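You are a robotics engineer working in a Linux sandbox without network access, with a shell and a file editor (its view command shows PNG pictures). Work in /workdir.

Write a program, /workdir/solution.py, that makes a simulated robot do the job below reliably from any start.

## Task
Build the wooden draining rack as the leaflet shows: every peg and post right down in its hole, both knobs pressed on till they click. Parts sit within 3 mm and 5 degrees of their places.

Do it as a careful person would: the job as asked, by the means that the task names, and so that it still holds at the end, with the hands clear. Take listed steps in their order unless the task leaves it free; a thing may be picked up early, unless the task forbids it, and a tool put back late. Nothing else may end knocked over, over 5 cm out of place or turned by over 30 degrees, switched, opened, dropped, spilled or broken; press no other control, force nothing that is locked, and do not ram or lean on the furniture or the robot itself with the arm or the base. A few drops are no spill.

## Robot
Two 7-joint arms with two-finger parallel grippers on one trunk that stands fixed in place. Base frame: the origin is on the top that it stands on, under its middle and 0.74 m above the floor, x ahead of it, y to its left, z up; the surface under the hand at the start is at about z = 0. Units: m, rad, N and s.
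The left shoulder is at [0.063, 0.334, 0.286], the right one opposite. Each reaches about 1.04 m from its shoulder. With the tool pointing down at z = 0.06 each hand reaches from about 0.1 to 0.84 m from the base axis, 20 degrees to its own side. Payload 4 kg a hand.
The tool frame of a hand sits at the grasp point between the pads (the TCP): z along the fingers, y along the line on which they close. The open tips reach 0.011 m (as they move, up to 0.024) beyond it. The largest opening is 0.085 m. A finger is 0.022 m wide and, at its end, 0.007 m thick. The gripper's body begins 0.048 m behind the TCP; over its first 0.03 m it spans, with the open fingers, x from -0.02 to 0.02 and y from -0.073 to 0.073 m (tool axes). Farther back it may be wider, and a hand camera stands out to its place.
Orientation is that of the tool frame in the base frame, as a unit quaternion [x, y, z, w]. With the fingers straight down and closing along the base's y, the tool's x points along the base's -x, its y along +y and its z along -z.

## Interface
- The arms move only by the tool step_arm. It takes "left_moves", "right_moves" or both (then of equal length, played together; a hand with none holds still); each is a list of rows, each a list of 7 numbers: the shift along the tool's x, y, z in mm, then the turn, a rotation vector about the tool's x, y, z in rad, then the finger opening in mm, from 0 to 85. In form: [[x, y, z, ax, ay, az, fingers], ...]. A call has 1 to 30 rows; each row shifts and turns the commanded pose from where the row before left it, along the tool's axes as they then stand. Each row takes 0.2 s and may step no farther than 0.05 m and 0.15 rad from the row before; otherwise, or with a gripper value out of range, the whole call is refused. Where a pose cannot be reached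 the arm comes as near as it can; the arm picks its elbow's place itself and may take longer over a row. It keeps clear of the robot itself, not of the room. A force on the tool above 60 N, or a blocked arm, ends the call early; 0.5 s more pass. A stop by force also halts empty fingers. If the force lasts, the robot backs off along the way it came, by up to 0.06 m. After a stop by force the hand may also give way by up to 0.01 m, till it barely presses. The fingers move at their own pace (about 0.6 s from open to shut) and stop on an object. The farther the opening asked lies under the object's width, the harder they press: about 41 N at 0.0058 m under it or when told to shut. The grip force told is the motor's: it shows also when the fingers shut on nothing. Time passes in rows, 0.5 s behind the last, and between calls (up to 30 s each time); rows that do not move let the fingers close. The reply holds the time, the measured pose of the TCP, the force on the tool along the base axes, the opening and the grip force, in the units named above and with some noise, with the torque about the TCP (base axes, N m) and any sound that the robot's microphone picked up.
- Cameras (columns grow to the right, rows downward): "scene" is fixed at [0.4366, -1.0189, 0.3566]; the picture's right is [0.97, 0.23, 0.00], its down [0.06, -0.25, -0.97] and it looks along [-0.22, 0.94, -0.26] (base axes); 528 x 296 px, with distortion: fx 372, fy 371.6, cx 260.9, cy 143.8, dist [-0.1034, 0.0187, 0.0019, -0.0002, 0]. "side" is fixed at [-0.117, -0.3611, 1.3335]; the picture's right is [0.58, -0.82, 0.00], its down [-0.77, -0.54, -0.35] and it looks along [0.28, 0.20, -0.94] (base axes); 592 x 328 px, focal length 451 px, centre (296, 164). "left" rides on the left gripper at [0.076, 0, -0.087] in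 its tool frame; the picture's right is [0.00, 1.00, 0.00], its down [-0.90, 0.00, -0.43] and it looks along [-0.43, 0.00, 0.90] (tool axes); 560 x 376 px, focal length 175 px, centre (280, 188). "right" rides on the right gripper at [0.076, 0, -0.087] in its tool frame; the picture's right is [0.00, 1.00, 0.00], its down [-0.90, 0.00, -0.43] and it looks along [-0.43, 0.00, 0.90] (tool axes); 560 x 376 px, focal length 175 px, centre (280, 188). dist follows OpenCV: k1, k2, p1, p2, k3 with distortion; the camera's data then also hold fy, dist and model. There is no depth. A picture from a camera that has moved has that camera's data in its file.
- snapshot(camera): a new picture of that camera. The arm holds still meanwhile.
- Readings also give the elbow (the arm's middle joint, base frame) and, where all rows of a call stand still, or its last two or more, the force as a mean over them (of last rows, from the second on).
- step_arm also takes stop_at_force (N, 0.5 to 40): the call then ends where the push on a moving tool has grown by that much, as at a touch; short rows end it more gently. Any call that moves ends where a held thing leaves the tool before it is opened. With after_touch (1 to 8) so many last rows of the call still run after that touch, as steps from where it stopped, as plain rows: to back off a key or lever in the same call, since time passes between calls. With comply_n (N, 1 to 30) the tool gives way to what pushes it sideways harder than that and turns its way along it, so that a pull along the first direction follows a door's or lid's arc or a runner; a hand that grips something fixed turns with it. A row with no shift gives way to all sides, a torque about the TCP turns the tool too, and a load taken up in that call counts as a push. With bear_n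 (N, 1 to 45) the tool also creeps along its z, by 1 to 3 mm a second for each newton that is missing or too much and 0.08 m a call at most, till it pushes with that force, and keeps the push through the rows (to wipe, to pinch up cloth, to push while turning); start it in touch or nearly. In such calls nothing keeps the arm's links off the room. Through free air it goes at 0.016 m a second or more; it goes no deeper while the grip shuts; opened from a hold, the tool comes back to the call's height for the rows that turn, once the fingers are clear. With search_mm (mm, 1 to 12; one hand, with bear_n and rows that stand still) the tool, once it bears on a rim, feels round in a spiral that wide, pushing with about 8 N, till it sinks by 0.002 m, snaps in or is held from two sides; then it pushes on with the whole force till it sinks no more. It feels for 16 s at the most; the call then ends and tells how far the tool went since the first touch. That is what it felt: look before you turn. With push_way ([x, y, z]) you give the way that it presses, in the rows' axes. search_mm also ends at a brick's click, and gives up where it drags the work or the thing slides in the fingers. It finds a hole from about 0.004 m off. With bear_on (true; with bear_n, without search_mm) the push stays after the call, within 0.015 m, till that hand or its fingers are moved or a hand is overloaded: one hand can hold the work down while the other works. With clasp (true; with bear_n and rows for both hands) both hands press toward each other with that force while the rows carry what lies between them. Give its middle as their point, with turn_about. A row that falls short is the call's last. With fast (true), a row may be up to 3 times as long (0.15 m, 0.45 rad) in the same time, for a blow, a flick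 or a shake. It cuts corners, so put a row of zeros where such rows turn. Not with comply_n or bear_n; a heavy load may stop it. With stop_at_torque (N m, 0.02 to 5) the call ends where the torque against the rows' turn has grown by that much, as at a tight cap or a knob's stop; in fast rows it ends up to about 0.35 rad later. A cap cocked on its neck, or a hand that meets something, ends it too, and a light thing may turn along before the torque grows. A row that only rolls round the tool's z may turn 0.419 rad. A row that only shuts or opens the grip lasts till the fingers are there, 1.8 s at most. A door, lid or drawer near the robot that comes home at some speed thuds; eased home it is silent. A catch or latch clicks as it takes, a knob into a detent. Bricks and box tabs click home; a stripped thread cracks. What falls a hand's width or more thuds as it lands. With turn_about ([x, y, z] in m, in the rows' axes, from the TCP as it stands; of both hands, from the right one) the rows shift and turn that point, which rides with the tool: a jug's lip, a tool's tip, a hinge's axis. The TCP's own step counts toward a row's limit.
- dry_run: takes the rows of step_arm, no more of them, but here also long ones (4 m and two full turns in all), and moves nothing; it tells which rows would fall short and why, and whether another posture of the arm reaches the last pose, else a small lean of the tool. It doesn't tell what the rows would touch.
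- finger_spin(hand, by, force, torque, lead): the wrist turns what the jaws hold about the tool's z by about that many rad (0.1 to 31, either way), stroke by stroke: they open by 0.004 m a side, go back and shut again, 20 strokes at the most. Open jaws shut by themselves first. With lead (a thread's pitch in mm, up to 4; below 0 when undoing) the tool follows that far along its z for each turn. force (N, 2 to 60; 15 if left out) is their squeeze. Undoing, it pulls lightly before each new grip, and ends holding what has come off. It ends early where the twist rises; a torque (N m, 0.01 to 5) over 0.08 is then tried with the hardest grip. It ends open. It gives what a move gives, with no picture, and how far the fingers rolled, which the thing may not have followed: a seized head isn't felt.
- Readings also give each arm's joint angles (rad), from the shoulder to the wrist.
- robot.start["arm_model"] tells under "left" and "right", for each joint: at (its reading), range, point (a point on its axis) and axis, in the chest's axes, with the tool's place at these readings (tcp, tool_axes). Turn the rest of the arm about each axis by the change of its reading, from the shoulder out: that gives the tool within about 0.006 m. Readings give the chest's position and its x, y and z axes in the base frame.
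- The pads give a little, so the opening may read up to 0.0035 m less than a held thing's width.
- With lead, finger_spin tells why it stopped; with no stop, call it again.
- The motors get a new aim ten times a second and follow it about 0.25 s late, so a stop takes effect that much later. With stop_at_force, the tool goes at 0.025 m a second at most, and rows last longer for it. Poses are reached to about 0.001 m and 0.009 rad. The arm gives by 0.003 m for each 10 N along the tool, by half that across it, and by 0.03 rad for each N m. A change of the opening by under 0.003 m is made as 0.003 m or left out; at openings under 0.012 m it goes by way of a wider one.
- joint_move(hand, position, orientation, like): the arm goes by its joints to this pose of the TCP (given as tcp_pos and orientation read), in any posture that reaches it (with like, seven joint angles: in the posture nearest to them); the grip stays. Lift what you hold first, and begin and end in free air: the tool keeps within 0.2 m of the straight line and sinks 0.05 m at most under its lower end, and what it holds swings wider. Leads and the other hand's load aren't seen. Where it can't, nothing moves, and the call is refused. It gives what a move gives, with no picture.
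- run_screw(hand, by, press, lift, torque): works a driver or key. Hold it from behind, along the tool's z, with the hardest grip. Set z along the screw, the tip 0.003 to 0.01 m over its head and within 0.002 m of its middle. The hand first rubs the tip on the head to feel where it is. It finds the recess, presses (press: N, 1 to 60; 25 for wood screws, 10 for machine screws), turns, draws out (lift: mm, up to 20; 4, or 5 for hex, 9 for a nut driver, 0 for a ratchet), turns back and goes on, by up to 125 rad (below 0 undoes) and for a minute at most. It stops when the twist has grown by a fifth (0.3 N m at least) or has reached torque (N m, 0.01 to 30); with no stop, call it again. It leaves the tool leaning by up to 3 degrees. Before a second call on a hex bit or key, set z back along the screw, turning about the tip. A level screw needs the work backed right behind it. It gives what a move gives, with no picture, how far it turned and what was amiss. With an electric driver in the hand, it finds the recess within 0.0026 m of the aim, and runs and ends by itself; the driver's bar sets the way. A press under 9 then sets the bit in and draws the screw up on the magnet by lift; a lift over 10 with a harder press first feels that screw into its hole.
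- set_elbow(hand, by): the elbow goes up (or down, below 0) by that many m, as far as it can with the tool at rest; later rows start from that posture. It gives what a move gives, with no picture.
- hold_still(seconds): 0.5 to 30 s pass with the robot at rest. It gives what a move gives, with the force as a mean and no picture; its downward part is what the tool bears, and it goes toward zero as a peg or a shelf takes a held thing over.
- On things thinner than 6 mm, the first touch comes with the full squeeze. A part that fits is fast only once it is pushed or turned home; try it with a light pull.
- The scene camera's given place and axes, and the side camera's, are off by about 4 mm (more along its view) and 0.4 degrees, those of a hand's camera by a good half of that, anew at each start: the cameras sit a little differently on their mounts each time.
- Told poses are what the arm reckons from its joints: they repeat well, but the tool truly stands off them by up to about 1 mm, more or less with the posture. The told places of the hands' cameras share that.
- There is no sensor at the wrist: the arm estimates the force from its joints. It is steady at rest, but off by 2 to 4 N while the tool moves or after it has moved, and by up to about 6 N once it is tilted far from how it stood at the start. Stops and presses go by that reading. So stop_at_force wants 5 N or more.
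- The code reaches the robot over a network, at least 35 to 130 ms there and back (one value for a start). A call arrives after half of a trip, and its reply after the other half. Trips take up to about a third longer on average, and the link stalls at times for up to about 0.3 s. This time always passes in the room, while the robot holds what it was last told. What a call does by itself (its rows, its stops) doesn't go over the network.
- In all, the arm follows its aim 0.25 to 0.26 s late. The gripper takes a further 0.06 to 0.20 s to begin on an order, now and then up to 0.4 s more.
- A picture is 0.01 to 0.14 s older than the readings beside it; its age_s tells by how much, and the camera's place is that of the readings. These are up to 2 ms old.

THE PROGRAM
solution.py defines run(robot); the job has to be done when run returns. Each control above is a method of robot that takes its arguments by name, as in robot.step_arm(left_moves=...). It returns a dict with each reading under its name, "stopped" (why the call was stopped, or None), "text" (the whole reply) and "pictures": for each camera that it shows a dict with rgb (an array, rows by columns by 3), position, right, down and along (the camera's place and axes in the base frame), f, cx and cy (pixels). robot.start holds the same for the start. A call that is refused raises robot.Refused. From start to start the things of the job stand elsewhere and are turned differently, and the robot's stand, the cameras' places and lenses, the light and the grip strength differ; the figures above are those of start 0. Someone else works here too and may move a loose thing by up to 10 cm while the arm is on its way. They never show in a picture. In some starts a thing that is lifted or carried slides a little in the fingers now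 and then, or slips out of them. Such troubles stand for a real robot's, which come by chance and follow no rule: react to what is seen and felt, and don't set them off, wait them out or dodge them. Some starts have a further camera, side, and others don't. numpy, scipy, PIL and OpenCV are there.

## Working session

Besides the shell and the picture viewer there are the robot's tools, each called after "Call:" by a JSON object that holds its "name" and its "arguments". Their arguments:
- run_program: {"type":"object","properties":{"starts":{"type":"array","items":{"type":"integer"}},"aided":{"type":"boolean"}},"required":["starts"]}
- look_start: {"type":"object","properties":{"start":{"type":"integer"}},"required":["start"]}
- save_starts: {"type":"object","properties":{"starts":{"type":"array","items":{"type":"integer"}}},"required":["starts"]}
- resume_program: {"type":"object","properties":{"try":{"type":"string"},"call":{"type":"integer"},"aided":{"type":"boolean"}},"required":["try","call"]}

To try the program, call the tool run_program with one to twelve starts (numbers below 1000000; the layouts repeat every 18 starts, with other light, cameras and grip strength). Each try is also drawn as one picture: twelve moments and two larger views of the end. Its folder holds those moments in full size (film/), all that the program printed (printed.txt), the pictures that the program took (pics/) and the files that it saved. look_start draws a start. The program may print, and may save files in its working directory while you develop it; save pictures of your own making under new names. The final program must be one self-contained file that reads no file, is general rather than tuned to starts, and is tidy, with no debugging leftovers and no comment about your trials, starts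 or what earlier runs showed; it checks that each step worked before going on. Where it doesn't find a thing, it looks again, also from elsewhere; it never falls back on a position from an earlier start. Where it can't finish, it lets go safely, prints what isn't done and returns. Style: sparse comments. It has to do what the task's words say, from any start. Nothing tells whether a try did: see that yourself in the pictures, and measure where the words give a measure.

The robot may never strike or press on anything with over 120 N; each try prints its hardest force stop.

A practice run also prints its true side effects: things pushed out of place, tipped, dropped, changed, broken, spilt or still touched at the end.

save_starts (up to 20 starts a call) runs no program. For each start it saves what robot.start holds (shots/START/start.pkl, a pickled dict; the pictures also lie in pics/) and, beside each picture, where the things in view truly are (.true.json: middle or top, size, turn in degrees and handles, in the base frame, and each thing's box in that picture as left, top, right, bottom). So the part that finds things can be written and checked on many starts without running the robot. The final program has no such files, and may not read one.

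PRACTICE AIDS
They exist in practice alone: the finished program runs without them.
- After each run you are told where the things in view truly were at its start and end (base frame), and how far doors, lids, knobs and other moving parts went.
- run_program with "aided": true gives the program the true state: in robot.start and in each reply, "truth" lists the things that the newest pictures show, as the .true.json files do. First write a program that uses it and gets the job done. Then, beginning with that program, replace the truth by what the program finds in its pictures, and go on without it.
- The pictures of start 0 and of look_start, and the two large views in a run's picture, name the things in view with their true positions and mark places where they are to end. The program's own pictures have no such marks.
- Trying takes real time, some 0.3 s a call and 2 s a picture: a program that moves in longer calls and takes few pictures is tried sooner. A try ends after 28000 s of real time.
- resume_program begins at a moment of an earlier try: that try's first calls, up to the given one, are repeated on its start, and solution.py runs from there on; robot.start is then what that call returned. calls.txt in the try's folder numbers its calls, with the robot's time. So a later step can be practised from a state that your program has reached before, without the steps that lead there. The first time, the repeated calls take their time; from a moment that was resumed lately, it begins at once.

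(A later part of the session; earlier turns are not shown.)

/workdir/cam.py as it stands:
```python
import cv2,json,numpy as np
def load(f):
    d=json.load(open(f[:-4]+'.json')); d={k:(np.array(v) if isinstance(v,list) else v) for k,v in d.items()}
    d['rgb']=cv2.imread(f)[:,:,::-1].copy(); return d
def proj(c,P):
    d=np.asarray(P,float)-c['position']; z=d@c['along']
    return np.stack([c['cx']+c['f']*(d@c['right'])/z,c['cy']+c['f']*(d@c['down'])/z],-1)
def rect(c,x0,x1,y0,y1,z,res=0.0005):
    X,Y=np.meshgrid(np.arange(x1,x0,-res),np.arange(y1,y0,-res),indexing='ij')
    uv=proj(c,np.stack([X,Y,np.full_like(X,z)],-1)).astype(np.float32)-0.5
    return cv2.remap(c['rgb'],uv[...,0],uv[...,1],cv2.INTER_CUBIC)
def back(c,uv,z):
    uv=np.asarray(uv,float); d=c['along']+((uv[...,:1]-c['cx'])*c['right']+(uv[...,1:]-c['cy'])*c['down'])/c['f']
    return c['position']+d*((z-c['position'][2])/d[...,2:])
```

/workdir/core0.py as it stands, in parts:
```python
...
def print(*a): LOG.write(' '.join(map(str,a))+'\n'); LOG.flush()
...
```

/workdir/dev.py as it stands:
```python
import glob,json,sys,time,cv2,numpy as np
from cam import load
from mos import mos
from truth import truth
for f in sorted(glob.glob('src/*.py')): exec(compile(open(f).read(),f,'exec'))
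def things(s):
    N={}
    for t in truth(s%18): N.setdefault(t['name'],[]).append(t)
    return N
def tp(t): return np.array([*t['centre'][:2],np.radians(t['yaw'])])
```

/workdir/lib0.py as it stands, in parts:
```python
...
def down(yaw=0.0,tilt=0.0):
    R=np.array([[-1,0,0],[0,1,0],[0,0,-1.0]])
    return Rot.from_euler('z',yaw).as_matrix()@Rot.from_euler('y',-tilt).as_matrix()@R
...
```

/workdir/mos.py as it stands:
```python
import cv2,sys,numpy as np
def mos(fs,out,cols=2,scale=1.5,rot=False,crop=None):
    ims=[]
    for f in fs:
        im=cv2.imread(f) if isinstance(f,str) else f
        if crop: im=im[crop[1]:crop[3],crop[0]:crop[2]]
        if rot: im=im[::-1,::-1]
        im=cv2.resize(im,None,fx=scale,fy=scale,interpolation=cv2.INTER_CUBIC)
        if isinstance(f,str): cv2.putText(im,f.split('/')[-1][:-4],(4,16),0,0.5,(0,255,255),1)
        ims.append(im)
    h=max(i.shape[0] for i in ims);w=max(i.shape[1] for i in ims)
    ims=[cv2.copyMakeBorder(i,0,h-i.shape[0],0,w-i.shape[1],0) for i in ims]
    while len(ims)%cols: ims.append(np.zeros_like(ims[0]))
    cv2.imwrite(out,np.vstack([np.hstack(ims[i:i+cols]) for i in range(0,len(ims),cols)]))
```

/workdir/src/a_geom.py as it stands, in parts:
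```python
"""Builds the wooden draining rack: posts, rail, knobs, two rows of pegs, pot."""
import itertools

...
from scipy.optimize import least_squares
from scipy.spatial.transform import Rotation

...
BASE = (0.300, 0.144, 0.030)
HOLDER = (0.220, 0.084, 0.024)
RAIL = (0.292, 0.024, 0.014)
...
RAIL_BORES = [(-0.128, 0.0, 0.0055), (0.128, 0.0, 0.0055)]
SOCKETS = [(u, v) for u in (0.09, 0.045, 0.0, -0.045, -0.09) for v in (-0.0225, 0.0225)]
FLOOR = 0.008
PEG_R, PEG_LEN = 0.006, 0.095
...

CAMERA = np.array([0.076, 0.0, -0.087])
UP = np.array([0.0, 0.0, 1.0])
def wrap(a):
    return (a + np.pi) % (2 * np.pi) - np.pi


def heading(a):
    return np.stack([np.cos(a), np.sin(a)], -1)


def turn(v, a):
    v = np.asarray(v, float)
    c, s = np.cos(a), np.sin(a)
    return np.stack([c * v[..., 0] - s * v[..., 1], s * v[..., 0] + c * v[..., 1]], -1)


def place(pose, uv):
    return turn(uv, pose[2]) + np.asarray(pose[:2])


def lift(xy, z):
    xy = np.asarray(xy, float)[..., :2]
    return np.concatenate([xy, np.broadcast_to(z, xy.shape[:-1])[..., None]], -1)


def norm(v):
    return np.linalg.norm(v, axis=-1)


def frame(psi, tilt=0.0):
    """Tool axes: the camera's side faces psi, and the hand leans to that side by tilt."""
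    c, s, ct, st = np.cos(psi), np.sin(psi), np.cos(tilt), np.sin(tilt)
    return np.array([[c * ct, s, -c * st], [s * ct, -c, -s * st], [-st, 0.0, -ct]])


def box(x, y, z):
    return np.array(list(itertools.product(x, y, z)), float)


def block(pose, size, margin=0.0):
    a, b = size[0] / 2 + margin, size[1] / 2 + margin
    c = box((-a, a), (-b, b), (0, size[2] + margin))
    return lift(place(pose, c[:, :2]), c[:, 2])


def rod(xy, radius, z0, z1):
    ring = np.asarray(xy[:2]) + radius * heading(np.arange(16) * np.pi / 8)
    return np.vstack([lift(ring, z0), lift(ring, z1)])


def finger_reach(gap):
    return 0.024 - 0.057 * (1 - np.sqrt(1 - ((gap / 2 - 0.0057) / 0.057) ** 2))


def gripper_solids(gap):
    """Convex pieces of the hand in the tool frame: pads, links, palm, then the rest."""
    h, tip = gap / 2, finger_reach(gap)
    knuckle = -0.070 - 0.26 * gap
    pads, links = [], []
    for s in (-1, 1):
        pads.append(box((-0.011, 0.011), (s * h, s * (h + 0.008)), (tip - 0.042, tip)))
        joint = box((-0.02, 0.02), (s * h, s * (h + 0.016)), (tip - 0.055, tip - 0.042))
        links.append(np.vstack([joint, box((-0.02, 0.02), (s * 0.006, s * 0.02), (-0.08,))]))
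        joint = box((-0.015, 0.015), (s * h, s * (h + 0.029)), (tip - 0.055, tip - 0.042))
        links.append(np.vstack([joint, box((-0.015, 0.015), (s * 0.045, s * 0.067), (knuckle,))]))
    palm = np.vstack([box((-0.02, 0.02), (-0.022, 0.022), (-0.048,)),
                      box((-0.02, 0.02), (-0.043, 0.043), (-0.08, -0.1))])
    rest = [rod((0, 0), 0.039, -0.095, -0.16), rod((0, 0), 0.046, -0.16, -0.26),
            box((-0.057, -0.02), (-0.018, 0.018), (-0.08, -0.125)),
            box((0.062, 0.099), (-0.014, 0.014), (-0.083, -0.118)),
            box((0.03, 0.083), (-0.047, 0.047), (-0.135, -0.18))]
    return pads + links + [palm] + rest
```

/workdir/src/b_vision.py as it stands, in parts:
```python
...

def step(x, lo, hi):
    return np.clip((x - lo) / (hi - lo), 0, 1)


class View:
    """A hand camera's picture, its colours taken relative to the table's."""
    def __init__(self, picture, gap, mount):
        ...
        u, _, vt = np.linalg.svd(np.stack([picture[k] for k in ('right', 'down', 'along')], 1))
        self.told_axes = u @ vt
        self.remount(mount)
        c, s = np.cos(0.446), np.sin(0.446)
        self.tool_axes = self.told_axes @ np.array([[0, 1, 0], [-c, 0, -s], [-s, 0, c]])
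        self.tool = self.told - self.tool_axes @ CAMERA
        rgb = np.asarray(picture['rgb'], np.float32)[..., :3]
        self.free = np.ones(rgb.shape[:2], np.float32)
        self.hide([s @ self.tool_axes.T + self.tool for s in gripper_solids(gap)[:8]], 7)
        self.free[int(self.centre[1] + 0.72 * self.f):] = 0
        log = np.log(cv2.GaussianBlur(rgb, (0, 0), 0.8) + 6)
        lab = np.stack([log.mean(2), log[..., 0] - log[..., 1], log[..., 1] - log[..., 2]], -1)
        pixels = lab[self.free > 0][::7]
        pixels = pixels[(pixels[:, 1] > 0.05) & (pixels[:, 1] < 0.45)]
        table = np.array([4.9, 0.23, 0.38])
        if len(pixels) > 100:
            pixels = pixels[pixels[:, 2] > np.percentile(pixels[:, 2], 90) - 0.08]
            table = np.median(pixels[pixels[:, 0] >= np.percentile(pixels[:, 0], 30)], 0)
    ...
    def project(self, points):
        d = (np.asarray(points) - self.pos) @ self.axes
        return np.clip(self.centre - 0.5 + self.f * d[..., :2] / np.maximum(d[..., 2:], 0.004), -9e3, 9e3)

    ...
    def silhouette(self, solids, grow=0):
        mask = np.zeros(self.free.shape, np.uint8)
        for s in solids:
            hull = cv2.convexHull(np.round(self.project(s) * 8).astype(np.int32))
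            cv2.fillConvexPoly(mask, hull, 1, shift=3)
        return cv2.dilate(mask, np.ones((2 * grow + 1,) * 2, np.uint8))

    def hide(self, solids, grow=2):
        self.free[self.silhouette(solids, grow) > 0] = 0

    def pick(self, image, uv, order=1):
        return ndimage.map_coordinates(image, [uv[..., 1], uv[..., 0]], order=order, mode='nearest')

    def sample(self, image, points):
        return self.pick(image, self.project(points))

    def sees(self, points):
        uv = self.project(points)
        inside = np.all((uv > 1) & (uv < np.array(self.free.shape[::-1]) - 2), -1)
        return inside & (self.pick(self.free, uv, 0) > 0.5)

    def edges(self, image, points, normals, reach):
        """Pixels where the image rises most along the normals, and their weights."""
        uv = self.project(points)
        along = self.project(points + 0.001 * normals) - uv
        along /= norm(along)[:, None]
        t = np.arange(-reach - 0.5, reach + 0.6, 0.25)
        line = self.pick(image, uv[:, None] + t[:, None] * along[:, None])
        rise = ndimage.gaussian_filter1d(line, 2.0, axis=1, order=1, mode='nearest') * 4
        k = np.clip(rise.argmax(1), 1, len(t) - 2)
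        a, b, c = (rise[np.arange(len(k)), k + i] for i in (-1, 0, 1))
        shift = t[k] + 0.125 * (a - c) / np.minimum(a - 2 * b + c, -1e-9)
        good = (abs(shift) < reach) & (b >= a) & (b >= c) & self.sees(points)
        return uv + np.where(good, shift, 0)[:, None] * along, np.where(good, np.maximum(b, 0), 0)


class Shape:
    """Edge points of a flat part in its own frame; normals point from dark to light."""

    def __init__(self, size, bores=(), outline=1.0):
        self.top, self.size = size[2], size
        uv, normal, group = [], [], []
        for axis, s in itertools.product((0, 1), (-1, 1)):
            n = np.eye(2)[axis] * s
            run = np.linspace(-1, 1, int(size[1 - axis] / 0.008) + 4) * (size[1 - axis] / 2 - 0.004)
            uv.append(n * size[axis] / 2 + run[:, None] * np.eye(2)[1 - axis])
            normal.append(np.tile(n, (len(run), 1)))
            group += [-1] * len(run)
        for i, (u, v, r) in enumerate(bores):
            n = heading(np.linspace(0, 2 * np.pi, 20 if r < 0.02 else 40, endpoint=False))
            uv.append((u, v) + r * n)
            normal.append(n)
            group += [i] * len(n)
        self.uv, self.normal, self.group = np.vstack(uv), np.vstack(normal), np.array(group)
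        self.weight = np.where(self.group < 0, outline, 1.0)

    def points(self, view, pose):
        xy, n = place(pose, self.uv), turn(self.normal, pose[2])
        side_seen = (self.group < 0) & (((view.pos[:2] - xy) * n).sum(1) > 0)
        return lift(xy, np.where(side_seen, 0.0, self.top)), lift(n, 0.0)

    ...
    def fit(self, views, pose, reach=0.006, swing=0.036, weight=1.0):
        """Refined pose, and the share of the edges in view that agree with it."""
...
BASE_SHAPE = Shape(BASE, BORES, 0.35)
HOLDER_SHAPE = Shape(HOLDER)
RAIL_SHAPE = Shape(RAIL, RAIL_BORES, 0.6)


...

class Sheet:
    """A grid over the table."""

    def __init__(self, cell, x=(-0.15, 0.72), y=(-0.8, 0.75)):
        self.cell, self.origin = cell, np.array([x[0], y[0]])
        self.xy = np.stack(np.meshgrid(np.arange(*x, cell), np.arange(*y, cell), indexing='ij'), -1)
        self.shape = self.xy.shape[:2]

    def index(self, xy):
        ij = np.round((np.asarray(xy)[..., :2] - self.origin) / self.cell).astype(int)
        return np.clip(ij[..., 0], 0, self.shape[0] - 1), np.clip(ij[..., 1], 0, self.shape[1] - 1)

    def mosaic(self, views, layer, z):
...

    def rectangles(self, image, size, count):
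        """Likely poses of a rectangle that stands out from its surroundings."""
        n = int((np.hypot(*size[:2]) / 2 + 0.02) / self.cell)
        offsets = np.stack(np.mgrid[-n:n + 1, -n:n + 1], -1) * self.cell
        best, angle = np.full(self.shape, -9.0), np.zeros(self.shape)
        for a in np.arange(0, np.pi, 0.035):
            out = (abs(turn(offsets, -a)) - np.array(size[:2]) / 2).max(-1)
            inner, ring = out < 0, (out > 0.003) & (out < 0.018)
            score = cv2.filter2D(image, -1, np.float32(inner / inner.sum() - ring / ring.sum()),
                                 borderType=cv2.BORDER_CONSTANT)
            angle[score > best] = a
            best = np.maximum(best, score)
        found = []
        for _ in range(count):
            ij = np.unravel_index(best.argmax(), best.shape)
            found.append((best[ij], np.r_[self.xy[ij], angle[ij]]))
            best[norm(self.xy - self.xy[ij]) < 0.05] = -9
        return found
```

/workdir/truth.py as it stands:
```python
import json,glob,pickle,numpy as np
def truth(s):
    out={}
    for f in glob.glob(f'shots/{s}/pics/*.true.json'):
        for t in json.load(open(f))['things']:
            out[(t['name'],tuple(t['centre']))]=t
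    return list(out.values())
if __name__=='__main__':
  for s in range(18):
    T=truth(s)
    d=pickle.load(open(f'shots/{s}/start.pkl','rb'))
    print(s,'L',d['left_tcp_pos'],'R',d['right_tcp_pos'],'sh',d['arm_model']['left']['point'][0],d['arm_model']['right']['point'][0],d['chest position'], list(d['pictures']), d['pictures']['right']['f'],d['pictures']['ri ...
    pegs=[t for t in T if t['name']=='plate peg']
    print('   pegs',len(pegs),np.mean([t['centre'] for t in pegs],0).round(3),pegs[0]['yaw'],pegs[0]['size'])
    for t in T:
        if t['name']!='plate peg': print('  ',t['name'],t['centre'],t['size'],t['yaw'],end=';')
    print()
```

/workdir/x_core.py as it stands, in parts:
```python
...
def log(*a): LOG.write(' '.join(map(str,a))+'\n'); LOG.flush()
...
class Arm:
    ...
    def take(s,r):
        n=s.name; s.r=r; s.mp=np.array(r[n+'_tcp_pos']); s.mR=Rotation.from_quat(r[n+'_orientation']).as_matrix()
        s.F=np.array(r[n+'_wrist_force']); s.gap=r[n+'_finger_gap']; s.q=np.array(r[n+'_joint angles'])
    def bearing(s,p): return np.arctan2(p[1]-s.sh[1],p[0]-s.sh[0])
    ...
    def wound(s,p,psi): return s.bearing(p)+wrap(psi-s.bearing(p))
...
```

```bash
cd /workdir && python3 - <<'EOF'
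s=open('src/a_geom.py').read()
a=s.index('FLOOR = 0.008'); b=s.index('CAMERA =')
s=s[:a]+'''SOCKET_FLOOR, HOLE_FLOOR = 0.008, 0.010
SHOULDER = 0.138
RAIL_LEVEL = HOLE_FLOOR + SHOULDER

'''+s[b:]
s=s.replace('''def box(x, y, z):''','''def spin(yaw):
    return Rotation.from_rotvec(yaw * UP).as_matrix()


def step(x, lo, hi):
    return np.clip((x - lo) / (hi - lo), 0, 1)


def box(x, y, z):''')
a=s.index('def block('); b=s.index('def finger_reach')
s=s[:a]+'''def slab(size):
    return box((-size[0] / 2, size[0] / 2), (-size[1] / 2, size[1] / 2), (0, size[2]))


def lathe(*profile, at=(0, 0)):
    """The corners of a round solid, from (radius, height) pairs."""
    ring = heading(np.arange(24) * np.pi / 12)
    return np.vstack([lift(at + radius * ring, z) for radius, z in profile])


'''+s[b:]
s=s.replace("rod((0, 0), 0.039, -0.095, -0.16), rod((0, 0), 0.046, -0.16, -0.26),","lathe((0.039, -0.095), (0.039, -0.16)), lathe((0.046, -0.16), (0.046, -0.34)),")
s+='''

def skin(solids, spacing=0.004):
    """Points all over the faces of convex solids."""
    points = []
    for solid in solids:
        for corners in solid[ConvexHull(solid).simplices]:
            n = int(norm(corners - np.roll(corners, 1, 0)).max() / spacing) + 1
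            i, j = np.triu_indices(n + 1)
            points.append(np.stack([i, j - i, n - j], 1) / n @ corners)
    return np.vstack(points)


def underside(points, cell=0.005):
    """The lowest of the points over each small patch of ground."""
    points = points[np.argsort(points[:, 2])]
    return points[np.unique(np.floor(points[:, :2] / cell) @ (1, 4096), return_index=True)[1]]


@functools.lru_cache(None)
def gripper_skin(gap):
    return skin(gripper_solids(gap))


@functools.lru_cache(None)
def gripper_underside(gap, tilt):
    return underside(gripper_skin(gap) @ frame(0.0, tilt).T)


class Kind:
    """A sort of part: its convex pieces, and the height at which it meets the pads."""

    def __init__(self, name, solids, grip=0.0, pinch=0.0):
        self.name, self.solids, self.grip, self.pinch = name, solids, grip, pinch
        self.width = 2 * max(s[:, 1].max() for s in solids)
        self.height = max(s[:, 2].max() for s in solids)
        self.opening = round(self.width + 0.018, 3)


BOARD = Kind('base', [slab(BASE)])
BLOCK = Kind('holder', [slab(HOLDER)])
BAR = Kind('rail', [slab(RAIL)], 0.007, 0.0195)
PEG = Kind('peg', [lathe((0.005, 0), (0.006, 0.001), (0.006, 0.094), (0.005, 0.095))], 0.084, 0.006)
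POST = Kind('post', [lathe((0.007, 0), (0.008, 0.001), (0.008, SHOULDER)),
                     lathe((0.005, SHOULDER), (0.005, 0.160), (0.004, 0.161))], 0.118, 0.004)
KNOB = Kind('knob', [lathe((0.0118, 0), (0.0118, 0.017), (0.009, 0.022), (0.004, 0.025))], 0.013, 0.014)
POT = Kind('pot', [lathe((0.0275, 0), (0.0275, 0.095))], 0.075, 0.004)


class Part:
    """A thing's pose: the middle of its foot and its axes. Riders go where it goes."""

    def __init__(self, kind, origin=(0, 0, 0), yaw=0.0):
        self.kind, self.origin, self.axes = kind, np.array(origin, float), spin(yaw)
        self.riders = []

    def at(self, points):
        return np.asarray(points) @ self.axes.T + self.origin

    def solids(self):
        return [self.at(s) for s in self.kind.solids]

    @property
    def pose(self):
        return np.r_[self.origin[:2], np.arctan2(self.axes[1, 0], self.axes[0, 0])]

    def put(self, pose):
        """Moves it level to the pose, and tells how far its corners went."""
        before, origin, swing = self.solids()[0], self.origin, spin(pose[2] - self.pose[2])
        for p in self.riders + [self]:
            p.origin, p.axes = swing @ (p.origin - origin) + lift(pose, origin[2]), swing @ p.axes
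        return norm(self.solids()[0] - before).max()
'''
s=s.replace('import itertools','import copy\nimport functools\nimport itertools').replace('from scipy.spatial.transform','from scipy.spatial import ConvexHull\nfrom scipy.spatial.transform')
open('src/a_geom.py','w').write(s)

s=open('src/b_vision.py').read()
s=s.replace('''def step(x, lo, hi):
    return np.clip((x - lo) / (hi - lo), 0, 1)


''','')
s=s.replace('''        self.hide([s @ self.tool_axes.T + self.tool for s in gripper_solids(gap)[:8]], 7)
''','''        self.free[self.silhouette([s @ self.tool_axes.T + self.tool for s in gripper_solids(gap)[:8]], 7)] = 0
''')
s=s.replace('''        return cv2.dilate(mask, np.ones((2 * grow + 1,) * 2, np.uint8))

    def hide(self, solids, grow=2):
        self.free[self.silhouette(solids, grow) > 0] = 0
''','''        return cv2.dilate(mask, np.ones((2 * grow + 1,) * 2, np.uint8)) > 0

    def without(self, parts, grow=2):
        """The same view with these parts left out."""
        view = copy.copy(self)
        solids = [s for p in parts for s in p.solids() if ((s - self.pos) @ self.axes[:, 2]).min() > 0.005]
        view.free = self.free * ~self.silhouette(solids, grow)
        return view
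''')
s=s.replace('''    def __init__(self, size, bores=(), outline=1.0):
        self.top, self.size = size[2], size
''','''    def __init__(self, size, bores=(), outline=1.0, level=0.0):
        self.level, self.top = level, level + size[2]
''').replace("np.where(side_seen, 0.0, self.top)","np.where(side_seen, self.level, self.top)")
s=s.replace('''class Sheet:''','''def outline(view, solid):
    """Pixels along a convex solid's outline, their outward normals and the points there."""
    uv = view.project(solid)
    order = cv2.convexHull(uv.astype(np.float32), returnPoints=False)[:, 0]
    order = np.r_[order, order[0]]
    length = np.r_[0, np.cumsum(norm(np.diff(uv[order], axis=0)))]
    s = np.linspace(0, length[-1], int(min(length[-1], 400)), endpoint=False)
    i = np.searchsorted(length, s, 'right') - 1
    t = ((s - length[i]) / (length[i + 1] - length[i]))[:, None]
    a, b = order[i], order[i + 1]
    d = uv[b] - uv[a]
    normal = np.stack([d[:, 1], -d[:, 0]], 1) / norm(d)[:, None]
    normal *= np.sign(((uv[a] - uv.mean(0)) * normal).sum(1))[:, None]
    depth = (solid - view.pos) @ view.axes[:, 2]
    w = t * depth[a, None] / (t * depth[a, None] + (1 - t) * depth[b, None])
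    return uv[a] + t * d, normal, solid[a] + w * (solid[b] - solid[a])


def match(view, image, uv, normal, reach, contrast):
    """The shift in pixels that lays an outline on the edge of a bright thing, and the share that agrees."""
    gy, gx = np.gradient(cv2.GaussianBlur(image, (0, 0), 0.8))
    line = np.arange(-reach, reach + 0.1, 0.5 if reach < 12 else 1.0)
    shifts = np.stack(np.meshgrid(line, line), -1).reshape(-1, 2)
    q = uv + shifts[:, None]
    fall = -(view.pick(gx, q) * normal[:, 0] + view.pick(gy, q) * normal[:, 1]) * view.pick(view.free, q, 0)
    share = 1 / (abs(normal) @ abs(normal).sum(0))
    score = np.tanh(fall / contrast) @ share / share.sum() - 0.1 * (norm(shifts) / reach) ** 2
    x = np.r_[shifts[score.argmax()], 0.0]
    rows = np.c_[normal, np.ones(len(uv))]
    for width in (2.0, 1.5):
        found, rise = view.rises(-image, uv + x[:2], normal, width)
        weight = step(rise, 0.3 * contrast, contrast) * view.pick(view.free, found, 0)
        off = ((found - uv) * normal).sum(1)
        for _ in range(5):
            w = weight / (1 + ((off - rows @ x) / 0.4) ** 2)
            x += np.linalg.solve(rows.T @ (rows * w[:, None]) + np.diag([0.2, 0.2, 3.0]),
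                                 rows.T @ (w * (off - rows @ x)) - [0, 0, 3.0 * x[2]])
    agree = (abs(off - rows @ x) < 0.8) & (weight > 0.2)
    shown = view.pick(view.free, uv + x[:2], 0) > 0
    return x[:2], (agree @ share) / max(shown @ share, 0.5 * share.sum())


class Sheet:''')
s=s.replace('''    def edges(self, image, points, normals, reach):
        """Pixels where the image rises most along the normals, and their weights."""
        uv = self.project(points)
        along = self.project(points + 0.001 * normals) - uv
        along /= norm(along)[:, None]
''','''    def edges(self, image, points, normals, reach):
        uv = self.project(points)
        along = self.project(points + 0.001 * normals) - uv
        found, rise = self.rises(image, uv, along / np.maximum(norm(along), 1e-9)[:, None], reach)
        return found, rise * self.sees(points)

    def rises(self, image, uv, along, reach):
        """Pixels near these where the image rises most in the given ways, and by how much."""
''').replace(" & (b >= c) & self.sees(points)"," & (b >= c)")
a=s.index('    def rectangles(')
s=s[:a]+'''    def offsets(self, reach):
        n = int(reach / self.cell) + 1
        return np.stack(np.mgrid[-n:n + 1, -n:n + 1], -1) * self.cell

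    def disc(self, radius):
        return (norm(self.offsets(radius)) <= radius + 1e-6).astype(np.uint8)

    def spots(self, image, size, count):
        """Likely poses of a rectangle, or with one size a disc, that stands out from its surroundings."""
        offsets = self.offsets(norm(size[:2]) / 2 + 0.02)
        best, angle = np.full(self.shape, -9.0), np.zeros(self.shape)
        for a in np.arange(0, np.pi, 0.035) if len(size) > 1 else [0]:
            if len(size) > 1:
                out = (abs(turn(offsets, -a)) - np.array(size[:2]) / 2).max(-1)
            else:
                out = norm(offsets) - size[0] / 2
            inner, ring = out < 0, (out > 0.003) & (out < 0.018)
            score = cv2.filter2D(image, -1, np.float32(inner / inner.sum() - ring / ring.sum()),
                                 borderType=cv2.BORDER_CONSTANT)
            angle[score > best] = a
            best = np.maximum(best, score)
        found = []
        for _ in range(count):
            ij = np.unravel_index(best.argmax(), best.shape)
            found.append((best[ij], np.r_[self.xy[ij], angle[ij]]))
            best[norm(self.xy - self.xy[ij]) < min(size[0], 0.05)] = -9
        return found

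    def paint(self, solids):
        """The heights of these solids."""
        heights = np.zeros(self.shape, np.float32)
        for s in sorted(solids, key=lambda s: s[:, 2].max()):
            corners = np.round((s[:, :2] - self.origin)[:, ::-1] / self.cell * 8).astype(np.int32)
            cv2.fillConvexPoly(heights, cv2.convexHull(corners), float(s[:, 2].max()), shift=3)
        return heights


COARSE, FINE = Sheet(0.004), Sheet(0.002)
'''
open('src/b_vision.py','w').write(s)
EOF
cat > t3.py <<'EOF'
from dev import *
S=COARSE
out=[]
for d in sorted(glob.glob('runs/007*')):
    s=int(d.split('start')[1]);N=things(s)
    fs=sorted(glob.glob(d+'/pics/*t.png'))[2:]
    V=[View(load(f),0.085,np.zeros(6)) for f in fs]
    t0=time.time()
    sv=V[0:4]+V[7:11]
    T=S.mosaic(V,'table',0)
    opened=cv2.morphologyEx(np.uint8(T>0.5),cv2.MORPH_CLOSE,S.disc(0.085))
    P=np.minimum(S.mosaic(V,'teal',0.015),S.mosaic(V,'teal',0.08))*opened
    r=S.spots(P,(0.055,),2); tr=np.array(N['cutlery pot'][0]['centre'][:2])
    print(s,'pot',[round(x[0],2) for x in r],((r[0][1][:2]-tr)*1000).round(0),end=' ')
    pot=Part(POT,lift(r[0][1],0))
    K=S.mosaic([v.without([pot],3) for v in V],'teal',0.013)*opened
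    r=S.spots(K,(0.024,),3); tr=np.array([t['centre'][:2] for t in N['rail knob']])
    print('knob',[round(x[0],2) for x in r],[(norm(x[1][:2]-tr).min()*1000).round(0) for x in r[:2]],round(time.time()-t0,1))
    parts=[pot]+[Part(KNOB,lift(x[1],0)) for x in r[:2]]
    for k,nm,z in ((BOARD,'rack base',0),(BAR,'cloth rail',0)):
        p=tp(N[nm][0]); parts.append(Part(k,lift(p,0),p[2]))
    pc=np.mean([t['centre'] for t in N['plate peg']+N['rail post']],0); parts.append(Part(BLOCK,lift(pc,0),np.radians(N['plate peg'][0]['yaw']+90)))
    known=cv2.dilate(S.paint([x for p in parts for x in p.solids()]),S.disc(0.012))>0
    def bare(z): 
        pts=lift(S.xy,z); return sum(v.sees(pts)*(v.sample(v.table,pts)>0.6) for v in V),sum(v.sees(pts)*1 for v in V)
    b,n=bare(0)
    alive=(b<=0.25*n)&~known&(S.xy[...,0]>0.12)
    alive=cv2.morphologyEx(np.uint8(alive),cv2.MORPH_OPEN,S.disc(0.012))>0
    H=np.zeros(S.shape)
    for z in np.arange(0.02,0.29,0.02):
        H[alive]=z; b,n=bare(z); alive&=b<=np.where(n>3,1,0)
    im=np.stack([H/0.28,np.maximum(H/0.28,known*0.3),np.maximum(H/0.28,opened*0.3)],-1)
    im=(im.clip(0,1)*255).astype(np.uint8)
    for t in N.get('rack leaflet',[]):
        a,b=t['size'][0]/2,t['size'][1]/2
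        cv2.polylines(im,[np.int32((place(tp(t),[(-a,-b),(a,-b),(a,b),(-a,b)])-S.origin)[:,::-1]/S.cell)],True,(0,200,0))
    out.append(im[::-1,::-1])
mos(out,'viz/a.png',3,1.25)
EOF
python3 t3.py
```

```text
18 pot [np.float64(0.37), np.float64(0.03)] [  0. -11.] knob [np.float64(0.61), np.float64(0.59), np.float64(0.0)] [np.float64(2.0), np.float64(2.0)] 0.8
19 pot [np.float64(0.52), np.float64(0.03)] [ 7. -2.] knob [np.float64(0.74), np.float64(0.68), np.float64(0.01)] [np.float64(4.0), np.float64(3.0)] 0.7
23 pot [np.float64(0.26), np.float64(0.03)] [-17.  -6.] knob [np.float64(0.85), np.float64(0.77), np.float64(0.69)] [np.float64(1.0), np.float64(1.0)] 0.7
25 pot [np.float64(0.38), np.float64(0.02)] [-1. -5.] knob [np.float64(0.89), np.float64(0.67), np.float64(0.08)] [np.float64(1.0), np.float64(1.0)] 0.7
26 pot [np.float64(0.43), np.float64(0.08)] [ 5. -6.] knob [np.float64(0.86), np.float64(0.83), np.float64(0.01)] [np.float64(3.0), np.float64(1.0)] 0.7
30 pot [np.float64(0.33), np.float64(0.04)] [-11. -10.] knob [np.float64(0.87), np.float64(0.86), np.float64(0.54)] [np.float64(2.0), np.float64(2.0)] 0.7
35 pot [np.float64(0.44), np.float64(0.05)] [ 6. -3.] knob [np.float64(0.87), np.float64(0.86), np.float64(0.48)] [np.float64(1.0), np.float64(2.0)] 0.7
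45 pot [np.float64(0.5), np.float64(0.08)] [ 1. -3.] knob [np.float64(0.92), np.float64(0.91), np.float64(0.21)] [np.float64(1.0), np.float64(1.0)] 0.7
```

View /workdir/viz/a.png

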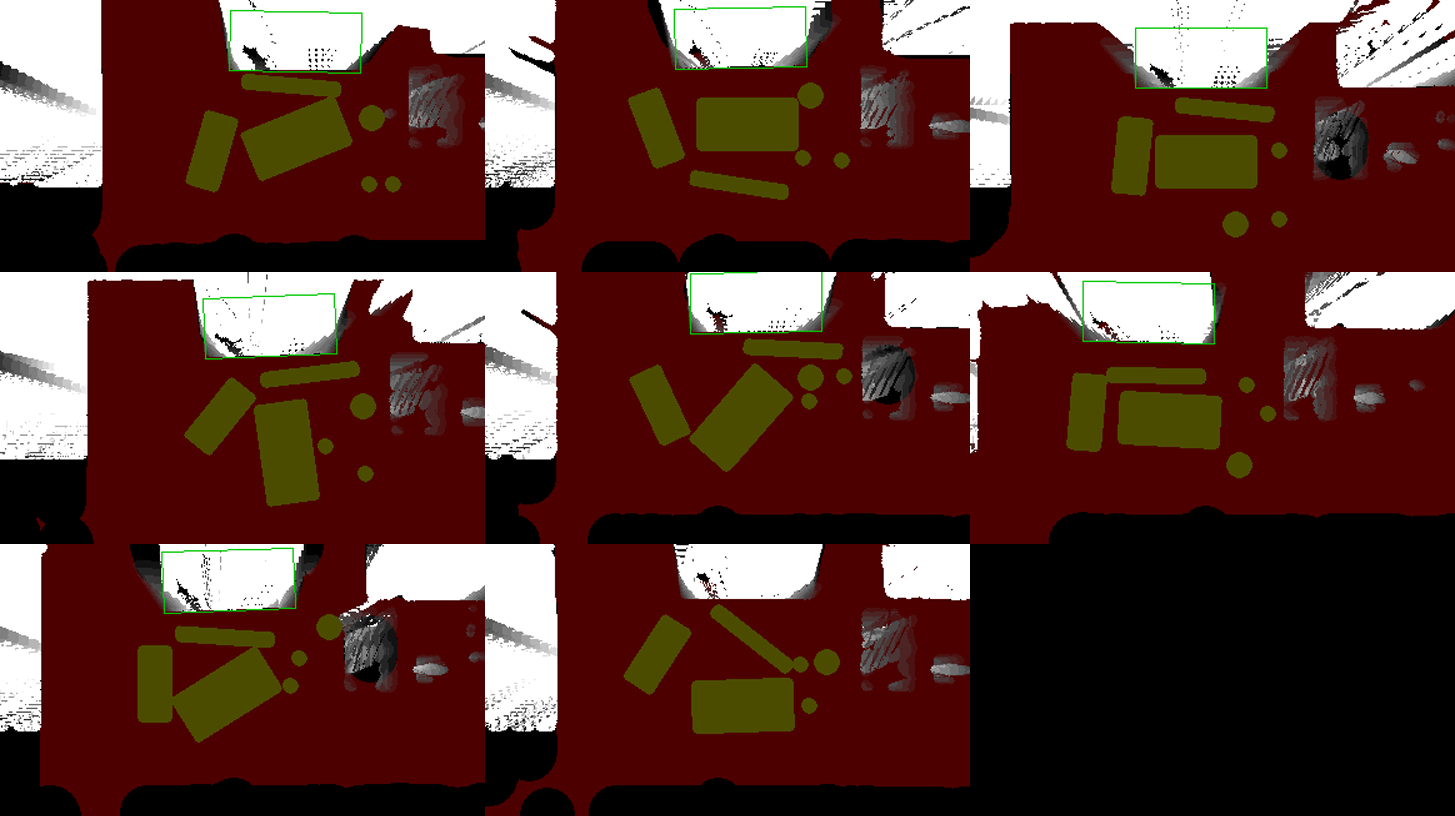

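```bash
cd /workdir && cat > src/c_arm.py <<'EOF'


# ---------------------------------------------------------------- moving

class Trouble(Exception):
    """A step went wrong in a way that calls for a fresh look."""


class Arm:
    """One arm. A pose is (x, y, z, psi, tilt); psi is not wrapped, so it tells how the wrist is wound."""

    UPPER, FORE, HAND = 0.4208, 0.3143, 0.3095

    def __init__(self, robot, name):
        self.robot, self.name = robot, name
        self.side = 1 if name == 'left' else -1
        self.shoulder = lift(robot.start['arm_model'][name]['point'][0], 0.0) + robot.start['chest position']
        self.mount = np.zeros(6)
        self.load = self.hold = None
        self.opening = 0.085
        self.heard = ''
        self.read(robot.start)
        near = self.bearing(self.pose) - self.side * robot.start[name + '_joint angles'][6]
        self.pose[3] = near + wrap(self.pose[3] - near)

    def read(self, reply, psi=0.0):
        self.tcp = np.array(reply[self.name + '_tcp_pos'], float)
        self.axes = Rotation.from_quat(reply[self.name + '_orientation']).as_matrix()
        self.gap = reply[self.name + '_finger_gap']
        self.force = np.array(reply[self.name + '_wrist_force'], float)
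        self.heard += reply['text']
        a = self.axes
        self.pose = np.r_[self.tcp, psi + wrap(np.arctan2(a[0, 1], -a[1, 1]) - psi), np.arctan2(-a[2, 0], -a[2, 2])]
        self.aim = self.tcp, self.axes
        if self.load:
            self.load.origin, self.load.axes = self.tcp + a @ self.hold[0], a @ self.hold[1]

    def carry(self, part):
        self.load = part
        if part:
            self.hold = self.axes.T @ (part.origin - self.tcp), self.axes.T @ part.axes

    def look(self):
        picture = self.robot.snapshot(camera=self.name)['pictures'][self.name]
        return View(picture, self.gap, self.mount)

    def wrist(self, pose):
        return pose[..., :3] - self.HAND * pointing(pose[..., 3], pose[..., 4]) - self.shoulder

    def bearing(self, pose):
        w = self.wrist(pose)
        return np.arctan2(w[..., 1], w[..., 0])

    def strain(self, pose):
        """How near a pose is to the arm's limits: 0 is easy, 100 out of reach."""
        w, tool = self.wrist(pose), pointing(pose[..., 3], pose[..., 4])
        span = norm(w)[..., None]
        line = w / span
        across = UP - line * line[..., 2:]
        along = (self.UPPER ** 2 - self.FORE ** 2 + span ** 2) / (2 * span)
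        elbow = along * line + np.sqrt(np.maximum(self.UPPER ** 2 - along ** 2, 0)) * across / norm(across)[..., None]
        fore = (w - elbow) / self.FORE
        bend = np.arccos(np.clip((fore * tool).sum(-1), -1, 1))
        out = fore - tool * (fore * tool).sum(-1, keepdims=True)
        skew = wrap(np.arctan2(out[..., 1], out[..., 0]) - self.bearing(pose))
        roll = abs(pose[..., 3] - self.bearing(pose) - skew)
        span = span[..., 0]
        soft = (3 * step(-span, -0.29, -0.25) + 3 * step(span, 0.64, 0.72) + 3 * step(roll, 2.3, 2.9)
                + 2 * step(abs(skew), 0.5, 1.5) + 2 * step(-bend, -0.4, -0.1) + 3 * step(bend, 1.7, 2.0))
        return soft + 100 * ((span < 0.25) | (span > 0.722) | (roll > 2.9) | (bend > 2.0))

    def rows(self, path, opening):
        rows, (p, axes) = [], self.aim
        for pose in path:
            new = frame(*pose[3:])
            rows.append(np.r_[axes.T @ (pose[:3] - p) * 1000, Rotation.from_matrix(axes.T @ new).as_rotvec(),
                              opening * 1000].tolist())
            p, axes = pose[:3], new
        return rows

    def can(self, path):
        """Asks the robot whether it can follow the path."""
        keep = [i for i in range(len(path)) if i == len(path) - 1 or
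                abs(path[i + 1] - 2 * path[i] + path[max(i - 1, 0)])[:3].max() > 0.012 or i % 4 == 3]
        if len(keep) > 30:
            keep = np.array(keep)[np.linspace(0, len(keep) - 1, 30).astype(int)]
        try:
            reply = self.robot.dry_run(**{self.name + '_moves': self.rows(path[keep], self.opening)})
        except self.robot.Refused as e:
            note('refused', e)
            return False
        note('   dry', self.name, len(keep), reply['text'][:250])
        return 'fall short' not in reply['text']

    def send(self, rows, psi, **how):
        reply = self.robot.step_arm(**{self.name + '_moves': rows}, **how)
        self.read(reply, psi)
        note_move(self, reply, rows, how)
        return reply

    def follow(self, path, opening=None, **how):
        """Goes through the poses, and tells whether it arrived."""
        self.opening = self.opening if opening is None else opening
        path = dense([self.pose, *path])
        for part in np.array_split(path, -(-len(path) // 30)):
            reply = self.send(self.rows(part, self.opening), part[-1, 3], **how)
            if reply['stopped']:
                self.pose[3] = self.bearing(self.pose) + wrap(self.pose[3] - self.bearing(self.pose))
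                return False
            if norm(self.tcp - part[-1, :3]) > 0.008 or abs(self.pose[3:] - part[-1, 3:]).max() > 0.04:
                if 'out of reach' in reply['text']:
                    self.aim = part[-1, :3], frame(*part[-1, 3:])
                return False
        return True

    def shift(self, by, pace=0.04, **how):
        """Moves straight without turning, and tells whether something stopped it."""
        n = int(norm(by) / pace) + 1
        row = [*(self.axes.T @ by * 1000 / n), 0.0, 0.0, 0.0, self.opening * 1000]
        return bool(self.send([row] * n, self.pose[3], **how)['stopped'])

    def grip(self, opening):
        self.opening = opening
        self.send([[0.0] * 6 + [opening * 1000]] * 2, self.pose[3])

    def press(self, force, rows=3, **how):
        """Bears straight down."""
        return self.send([[0.0] * 6 + [self.opening * 1000]] * rows, self.pose[3], bear_n=force,
                         push_way=(-self.axes[2]).tolist(), **how)


def dense(path):
    """The poses of a path, after its first, in steps that a row can take."""
    poses = []
    for a, b in zip(path, path[1:]):
        n = max(norm(b[:3] - a[:3]) / 0.04, norm(b[3:] - a[3:]) / 0.135)
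        if n > 1e-4 or not poses:
            poses += list(np.linspace(a, b, int(n) + 2)[1:])
    return np.array(poses)


def raised(pose, by):
    return pose + [0, 0, by, 0, 0]


def spread(points, poses):
    """Points given about the TCP at psi = 0, set at each of the poses."""
    xy = turn(points[:, :2], poses[:, 3:4]) + poses[:, None, :2]
    return np.concatenate([xy, points[:, 2:] + poses[:, None, 2:3]], -1)


class Relief:
    """The heights of all that stands in the way, widened by several margins."""

    MARGINS = {0.002: 30.0, 0.004: 4.0, 0.008: 1.5, 0.014: 0.7, 0.022: 0.3}

    def __init__(self, heights):
        self.maps = {}
        for margin in self.MARGINS:
            wide = cv2.dilate(heights, FINE.disc(margin))
            self.maps[margin] = np.where(wide > 0, wide + margin, -1.0)

    def overlap(self, points, margin):
        return (self.maps[margin][FINE.index(points)] - points[..., 2]).max(-1)

    def crowding(self, points):
        cost = sum(weight * (self.overlap(points, margin) > 0) for margin, weight in self.MARGINS.items())
        return cost + 2 * (self.maps[0.002][FINE.index(points)] > points[..., 2]).sum(-1)

    def route(self, arm, start, goal, opening, load=np.zeros((0, 3))):
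        """Up, round the shoulder over everything, and down. The load's points are in the tool frame."""
        ends = np.array([start, goal])
        radius, bearing = norm(arm.wrist(ends)[:, :2]), arm.bearing(ends)
        length = np.hypot(np.ptp(radius), np.ptp(bearing) * radius.max())
        t = np.linspace(0, 1, int(max(length / 0.03, norm(goal[3:] - start[3:]) / 0.12)) + 2)
        poses = start + t[:, None] * (goal - start)
        radius, bearing = np.interp(t, (0, 1), radius), np.interp(t, (0, 1), bearing)
        back = arm.shoulder + arm.HAND * pointing(poses[:, 3], poses[:, 4])
        poses[:, :2] = back[:, :2] + radius[:, None] * heading(bearing)
        poses[:, 2] = 0
        needed, lowest = [], []
        for pose in poses:
            points = np.vstack([gripper_underside(round(opening, 2), round(pose[4], 1)),
                                load @ frame(0.0, pose[4]).T])
            needed.append(self.overlap(spread(points, pose[None]), 0.022)[0])
            lowest.append(points[:, 2].min())
        cruise = np.maximum(0.125 - np.array(lowest), ends[:, 2].max())
        ceiling = back[:, 2] + np.sqrt(np.maximum(0.705 ** 2 - radius ** 2, 0))
        near = np.where(radius < 0.26, back[:, 2] + np.sqrt(np.maximum(0.26 ** 2 - radius ** 2, 0)), 0)
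        z = np.max([ndimage.maximum_filter1d(needed, 3), np.minimum(cruise, ceiling), near,
                    np.full(len(t), ends[:, 2].min())], 0)
        poses[:, 2] = np.minimum(np.maximum.accumulate(z), np.maximum.accumulate(z[::-1])[::-1])
        return dense([start, *poses, goal])
EOF
python3 - <<'EOF'
s=open('/workdir/src/a_geom.py').read()
s=s.replace('''def spin(yaw):''','''def pointing(psi, tilt):
    return -lift(heading(psi) * np.sin(tilt)[..., None], np.cos(tilt))


def spin(yaw):''')
open('/workdir/src/a_geom.py','w').write(s)
EOF
cat > src/d_bench.py <<'EOF'


# ---------------------------------------------------------------- knowing where things are

def pixel_move(view, point, shift):
    """The level move of a point that shifts it so in the picture."""
    return view.back(view.project(point) + shift, point[2]) - point


def trace(view, part, reach, low=-1.0, high=1.0):
    """How far a round part's outline between two of its heights lies from where it is thought to be."""
    uv, normal, points = (np.vstack(x) for x in zip(*[outline(view, s) for s in part.solids()]))
    height = (points - part.origin) @ part.axes[:, 2]
    keep = (height >= low) & (height <= high)
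    if keep.sum() < 6:
        return np.zeros(3), 0.0
    image, contrast = (-view.red, 0.1) if part.kind in (KNOB, POT) else (np.log(view.grey + 10), 0.08)
    middle = points[keep].mean(0)
    pixels = max(reach * view.f / norm(middle - view.pos), 2.0)
    shift, agree = match(view, image, uv[keep], normal[keep], pixels, contrast)
    return pixel_move(view, middle, shift), agree


class Bench:
    """The parts, and the heights of whatever else stands on the table."""

    def __init__(self, arms):
        self.base, self.holder, self.rail, self.pot = Part(BOARD), Part(BLOCK), Part(BAR), Part(POT)
        self.knobs = [Part(KNOB), Part(KNOB)]
        self.rods = [Part(POST, (*uv, SOCKET_FLOOR)) for uv in SOCKETS[:2]]
        self.rods += [Part(PEG, (*uv, SOCKET_FLOOR)) for uv in SOCKETS[2:]]
        self.holder.riders = list(self.rods)
        self.parts = [self.base, self.holder, self.rail, self.pot, *self.knobs, *self.rods]
        self.columns = [lathe((0.05, 0), (0.05, 0.36), at=arm.shoulder[:2]) for arm in arms]
        self.columns.append(box((-0.15, 0.02), (-0.025, 0.025), (0, 0.5)))
        self.clutter = FINE.paint(self.columns)
        self.open = np.ones(COARSE.shape)

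    def others(self, *skip):
        return [p for p in self.parts if p not in skip]

    def relief(self, *skip):
        return Relief(np.maximum(self.clutter, FINE.paint([s for p in self.others(*skip) for s in p.solids()])))

    def clear_view(self, view, part):
        """The view without the things that may hide the part."""
        top = part.solids()[0][:, 2].max()
        return view.without([p for p in self.others(part) if p.origin[2] + p.kind.height > min(top, 0.04)
                             and p.kind is not BOARD])

    def sight(self, view, part, reach=0.006):
        """Corrects a standing part's place from one view. Tells how far off it was, or None if it is not there."""
        view = self.clear_view(view, part)
        if part.kind in SHAPES:
            pose, agree = SHAPES[part.kind].fit([view], part.pose, reach, 6 * reach)
        else:
            move, agree = trace(view, part, 1.5 * reach)
            pose = part.pose + move
        note('   sight', part.kind.name, (pose - part.pose) * 1000, agree)
        return part.put(pose) if agree > 0.5 else None

    def find_flat(self, views, part):
        layer, z = ('slate', 0.02) if part is self.holder else ('wood', part.kind.height - 0.002)
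        size = np.ptp(part.kind.solids[0], axis=0)
        best = (0.0, None)
        for score, pose in COARSE.spots(COARSE.mosaic(views, layer, z) * self.open, size, 3):
            if score < 0.3:
                continue
            near = sorted(views, key=lambda v: norm(v.pos - lift(pose, 0)) - v.sees(lift(pose, z)))[:2]
            for flip in (0, np.pi) if part is self.base else (0,):
                fitted, agree = SHAPES[part.kind].fit(near[::-1], pose + [0, 0, flip], 0.009, 0.048)
                note('   find', part.kind.name, score, fitted, agree)
                if agree + score > best[0] and agree > 0.35:
                    best = (agree + score, fitted)
        if best[1] is not None:
            part.put(best[1])
        return best[1] is not None

    def face_holder(self, views):
        """Turns the holder so that the posts are at the end where tall edges show."""
        scores = []
        for _ in range(2):
            self.holder.put(self.holder.pose + [0, 0, np.pi])
            total = 0.0
            for view, post in itertools.product(views, self.rods[:2]):
                uv, normal, points = outline(view, post.solids()[0])
                keep = (points[:, 2] > 0.11) & view.sees(points)
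                image = np.log(view.grey + 10)
                rises = [view.rises(s * image, uv[keep], normal[keep], 2.0)[1] for s in (-1, 1)]
                total += step(np.maximum(*rises), 0.02, 0.08).sum() - 0.4 * keep.sum()
            scores.append(total)
        note('   face', scores)
        if scores[0] > scores[1]:
            self.holder.put(self.holder.pose + [0, 0, np.pi])

    def find_teal(self, views, part, known):
        views = [v.without(known, 3) for v in views]
        image = np.min([COARSE.mosaic(views, 'teal', z) for z in
                        ((0.015, 0.08) if part is self.pot else (0.013,))], 0)
        best = (0.0, None)
        for score, pose in COARSE.spots(image * self.open, (part.kind.width,), 2):
            if score < 0.15:
                continue
            trial = Part(part.kind, lift(pose, 0))
            near = sorted((v for v in views if v.sees(trial.origin)), key=lambda v: norm(v.pos - trial.origin))[:4]
            if not near:
                continue
            for reach in (0.4 * part.kind.width, 0.005):
                moves, agree = zip(*[trace(v, trial, reach) for v in near])
                trial.origin += np.average(moves, 0, np.array(agree) ** 4 + 1e-6)
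            note('   find', part.kind.name, score, trial.origin, agree)
            if np.mean(agree) + score > best[0] and max(agree) > 0.6:
                best = (np.mean(agree) + score, trial.origin)
        if best[1] is not None:
            part.origin, part.axes = best[1], np.eye(3)
        return best[1] is not None

    def find_all(self, views):
        """Finds the parts in the views, and returns the names of those that it misses."""
        table = np.uint8(COARSE.mosaic(views, 'table', 0.0) > 0.5)
        self.open = cv2.morphologyEx(table, cv2.MORPH_CLOSE, COARSE.disc(0.085))
        missed = [p for p in (self.base, self.holder, self.rail) if not self.find_flat(views, p)]
        self.face_holder(views)
        known = []
        for part in (self.pot, *self.knobs):
            (known if self.find_teal(views, part, known) else missed).append(part)
        return [p.kind.name for p in missed]

    def map_clutter(self, views):
        """Whatever hides the table and is no part counts as high as no view sees the table through it."""
        def bare(xy, z):
            points = lift(xy, z)
            seen = np.array([v.sees(points) for v in views])
            return (seen & np.array([v.sample(v.table, points) > 0.6 for v in views])).sum(0), seen.sum(0)
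        parts = cv2.dilate(COARSE.paint([s for p in self.parts for s in p.solids()]), COARSE.disc(0.012)) > 0
        free, seen = bare(COARSE.xy, 0.0)
        covered = (free <= 0.25 * seen) & ~parts & (COARSE.xy[..., 0] > 0.12)
        covered = cv2.morphologyEx(np.uint8(covered), cv2.MORPH_OPEN, COARSE.disc(0.012)) > 0
        heights = np.zeros(COARSE.shape, np.float32)
        for z in np.arange(0.04, 0.29, 0.02):
            heights[covered] = z
            free, seen = bare(COARSE.xy[covered], z)
            covered[covered] = free <= (seen > 3)
        heights = np.where(heights > 0, cv2.morphologyEx(heights, cv2.MORPH_CLOSE, COARSE.disc(0.024)), 0)
        self.clutter = np.maximum(FINE.paint(self.columns), heights[COARSE.index(FINE.xy)])
EOF
python3 - <<'EOF'
s=open('/workdir/src/b_vision.py').read()
s=s.replace('''HOLDER_SHAPE = Shape(HOLDER)
RAIL_SHAPE = Shape(RAIL, RAIL_BORES, 0.6)
''','''SHAPES = {BOARD: BASE_SHAPE, BLOCK: Shape(HOLDER), BAR: Shape(RAIL, RAIL_BORES, 0.6)}
''')
open('/workdir/src/b_vision.py','w').write(s)
EOF
cat > dbg.py <<'EOF'

np.set_printoptions(suppress=True,linewidth=250,precision=3)
import os,time
LOG=open('log.txt','w') if not globals().get('OFFLINE') else None
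def _f(x):
    if isinstance(x,(float,np.floating)): return '%.3f'%x
    if isinstance(x,(tuple,list)): return '('+' '.join(_f(y) for y in x)+')'
    if isinstance(x,np.ndarray) and x.ndim==1: return '['+' '.join(('%.1f' if abs(x).max()>4 else '%.3f')%y for y in x)+']'
    return str(x)
NCALL=[0]
def note(*a):
    s=' '.join(_f(x) for x in a)
    if LOG: LOG.write(s+'\n'); LOG.flush()
    elif globals().get('VERBOSE'): print(s)
def note_move(arm,r,rows,how):
    ex=[l[:150] for l in r['text'].split('\n') if not l.startswith(('left_','right_','chest','clock','truth','left joints','right joints','stopped'))]
    note('     ',arm.name[0],'t%.0f'%r['clock'],len(rows),arm.tcp*1000,'%.3f %.3f'%tuple(arm.pose[3:]),'F%.0f,%.0f,%.0f'%tuple(arm.force),'g%.1f'%(arm.gap*1000),
         ('foot '+_f(arm.load.origin*1000)) if arm.load else '',{k[:6]:v for k,v in how.items() if k!='push_way'} or '',('STOP '+r['stopped'].split(':',1)[-1][:50]) if r['stopped'] else '',ex or '')
EOF
cat > dev.py <<'EOF'
import glob,json,sys,time,cv2,numpy as np,pickle,types
from cam import load
from mos import mos
from truth import truth
OFFLINE=True
for f in sorted(glob.glob('src/*.py'))+['dbg.py']: exec(compile(open(f).read(),f,'exec'))
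def things(s):
    N={}
    for t in truth(s%18): N.setdefault(t['name'],[]).append(t)
    return N
def tp(t): return np.array([*t['centre'][:2],np.radians(t['yaw'])])
def fake(s=0): return types.SimpleNamespace(start=pickle.load(open(f'shots/{s%18}/start.pkl','rb')))
EOF
cat > t3.py <<'EOF'
from dev import *
import dev
dev.VERBOSE=len(sys.argv)>1
for d in sorted(glob.glob('runs/007*')):
    s=int(d.split('start')[1]);N=things(s)
    fs=sorted(glob.glob(d+'/pics/*t.png'))[2:]
    V=[View(load(f),0.085,np.zeros(6)) for f in fs]
    t0=time.time(); B=Bench([Arm(fake(s),n) for n in ('left','right')])
    m=B.find_all(V[0:4]+V[7:11]); t1=time.time(); B.map_clutter(V)
    def e(p,nm): return round(1000*min(norm(p.origin[:2]-t['centre'][:2]) for t in N[nm]),1)
    print(s,m,'base',e(B.base,'rack base'),np.degrees(wrap(B.base.pose[2]-tp(N['rack base'][0])[2])).round(1),'rail',e(B.rail,'cloth rail'),'pot',e(B.pot,'cutlery pot'),'knobs',*[e(k,'rail knob') for k in B.knobs],'posts',*[e(k,'rail post') for k in B.rods[:2]],round(t1-t0,1),round(time.time()-t1,1))
EOF
python3 t3.py v | grep -v "find" 
```

```text
Traceback (most recent call last):
  File "/workdir/t3.py", line 9, in <module>
    m=B.find_all(V[0:4]+V[7:11]); t1=time.time(); B.map_clutter(V)
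  File "src/d_bench.py", line 122, in find_all
    missed = [p for p in (self.base, self.holder, self.rail) if not self.find_flat(views, p)]
                                                                    ~~~~~~~~~~~~~~^^^^^^^^^^
  File "src/d_bench.py", line 69, in find_flat
    near = sorted(views, key=lambda v: norm(v.pos - lift(pose, 0)) - v.sees(lift(pose, z)))[:2]
           ~~~~~~^^^^^^^^^^^^^^^^^^^^^^^^^^^^^^^^^^^^^^^^^^^^^^^^^^^^^^^^^^^^^^^^^^^^^^^^^^
  File "src/d_bench.py", line 69, in <lambda>
    near = sorted(views, key=lambda v: norm(v.pos - lift(pose, 0)) - v.sees(lift(pose, z)))[:2]
                                                                     ~~~~~~^^^^^^^^^^^^^^^
  File "src/b_vision.py", line 79, in sees
    return inside & (self.pick(self.free, uv, 0) > 0.5)
                     ~~~~~~~~~^^^^^^^^^^^^^^^^^^
  File "src/b_vision.py", line 71, in pick
    return ndimage.map_coordinates(image, [uv[..., 1], uv[..., 0]], order=order, mode='nearest')
           ~~~~~~~~~~~~~~~~~~~~~~~^^^^^^^^^^^^^^^^^^^^^^^^^^^^^^^^^^^^^^^^^^^^^^^^^^^^^^^^^^^^^^
RuntimeError: input and output rank must be > 0
```

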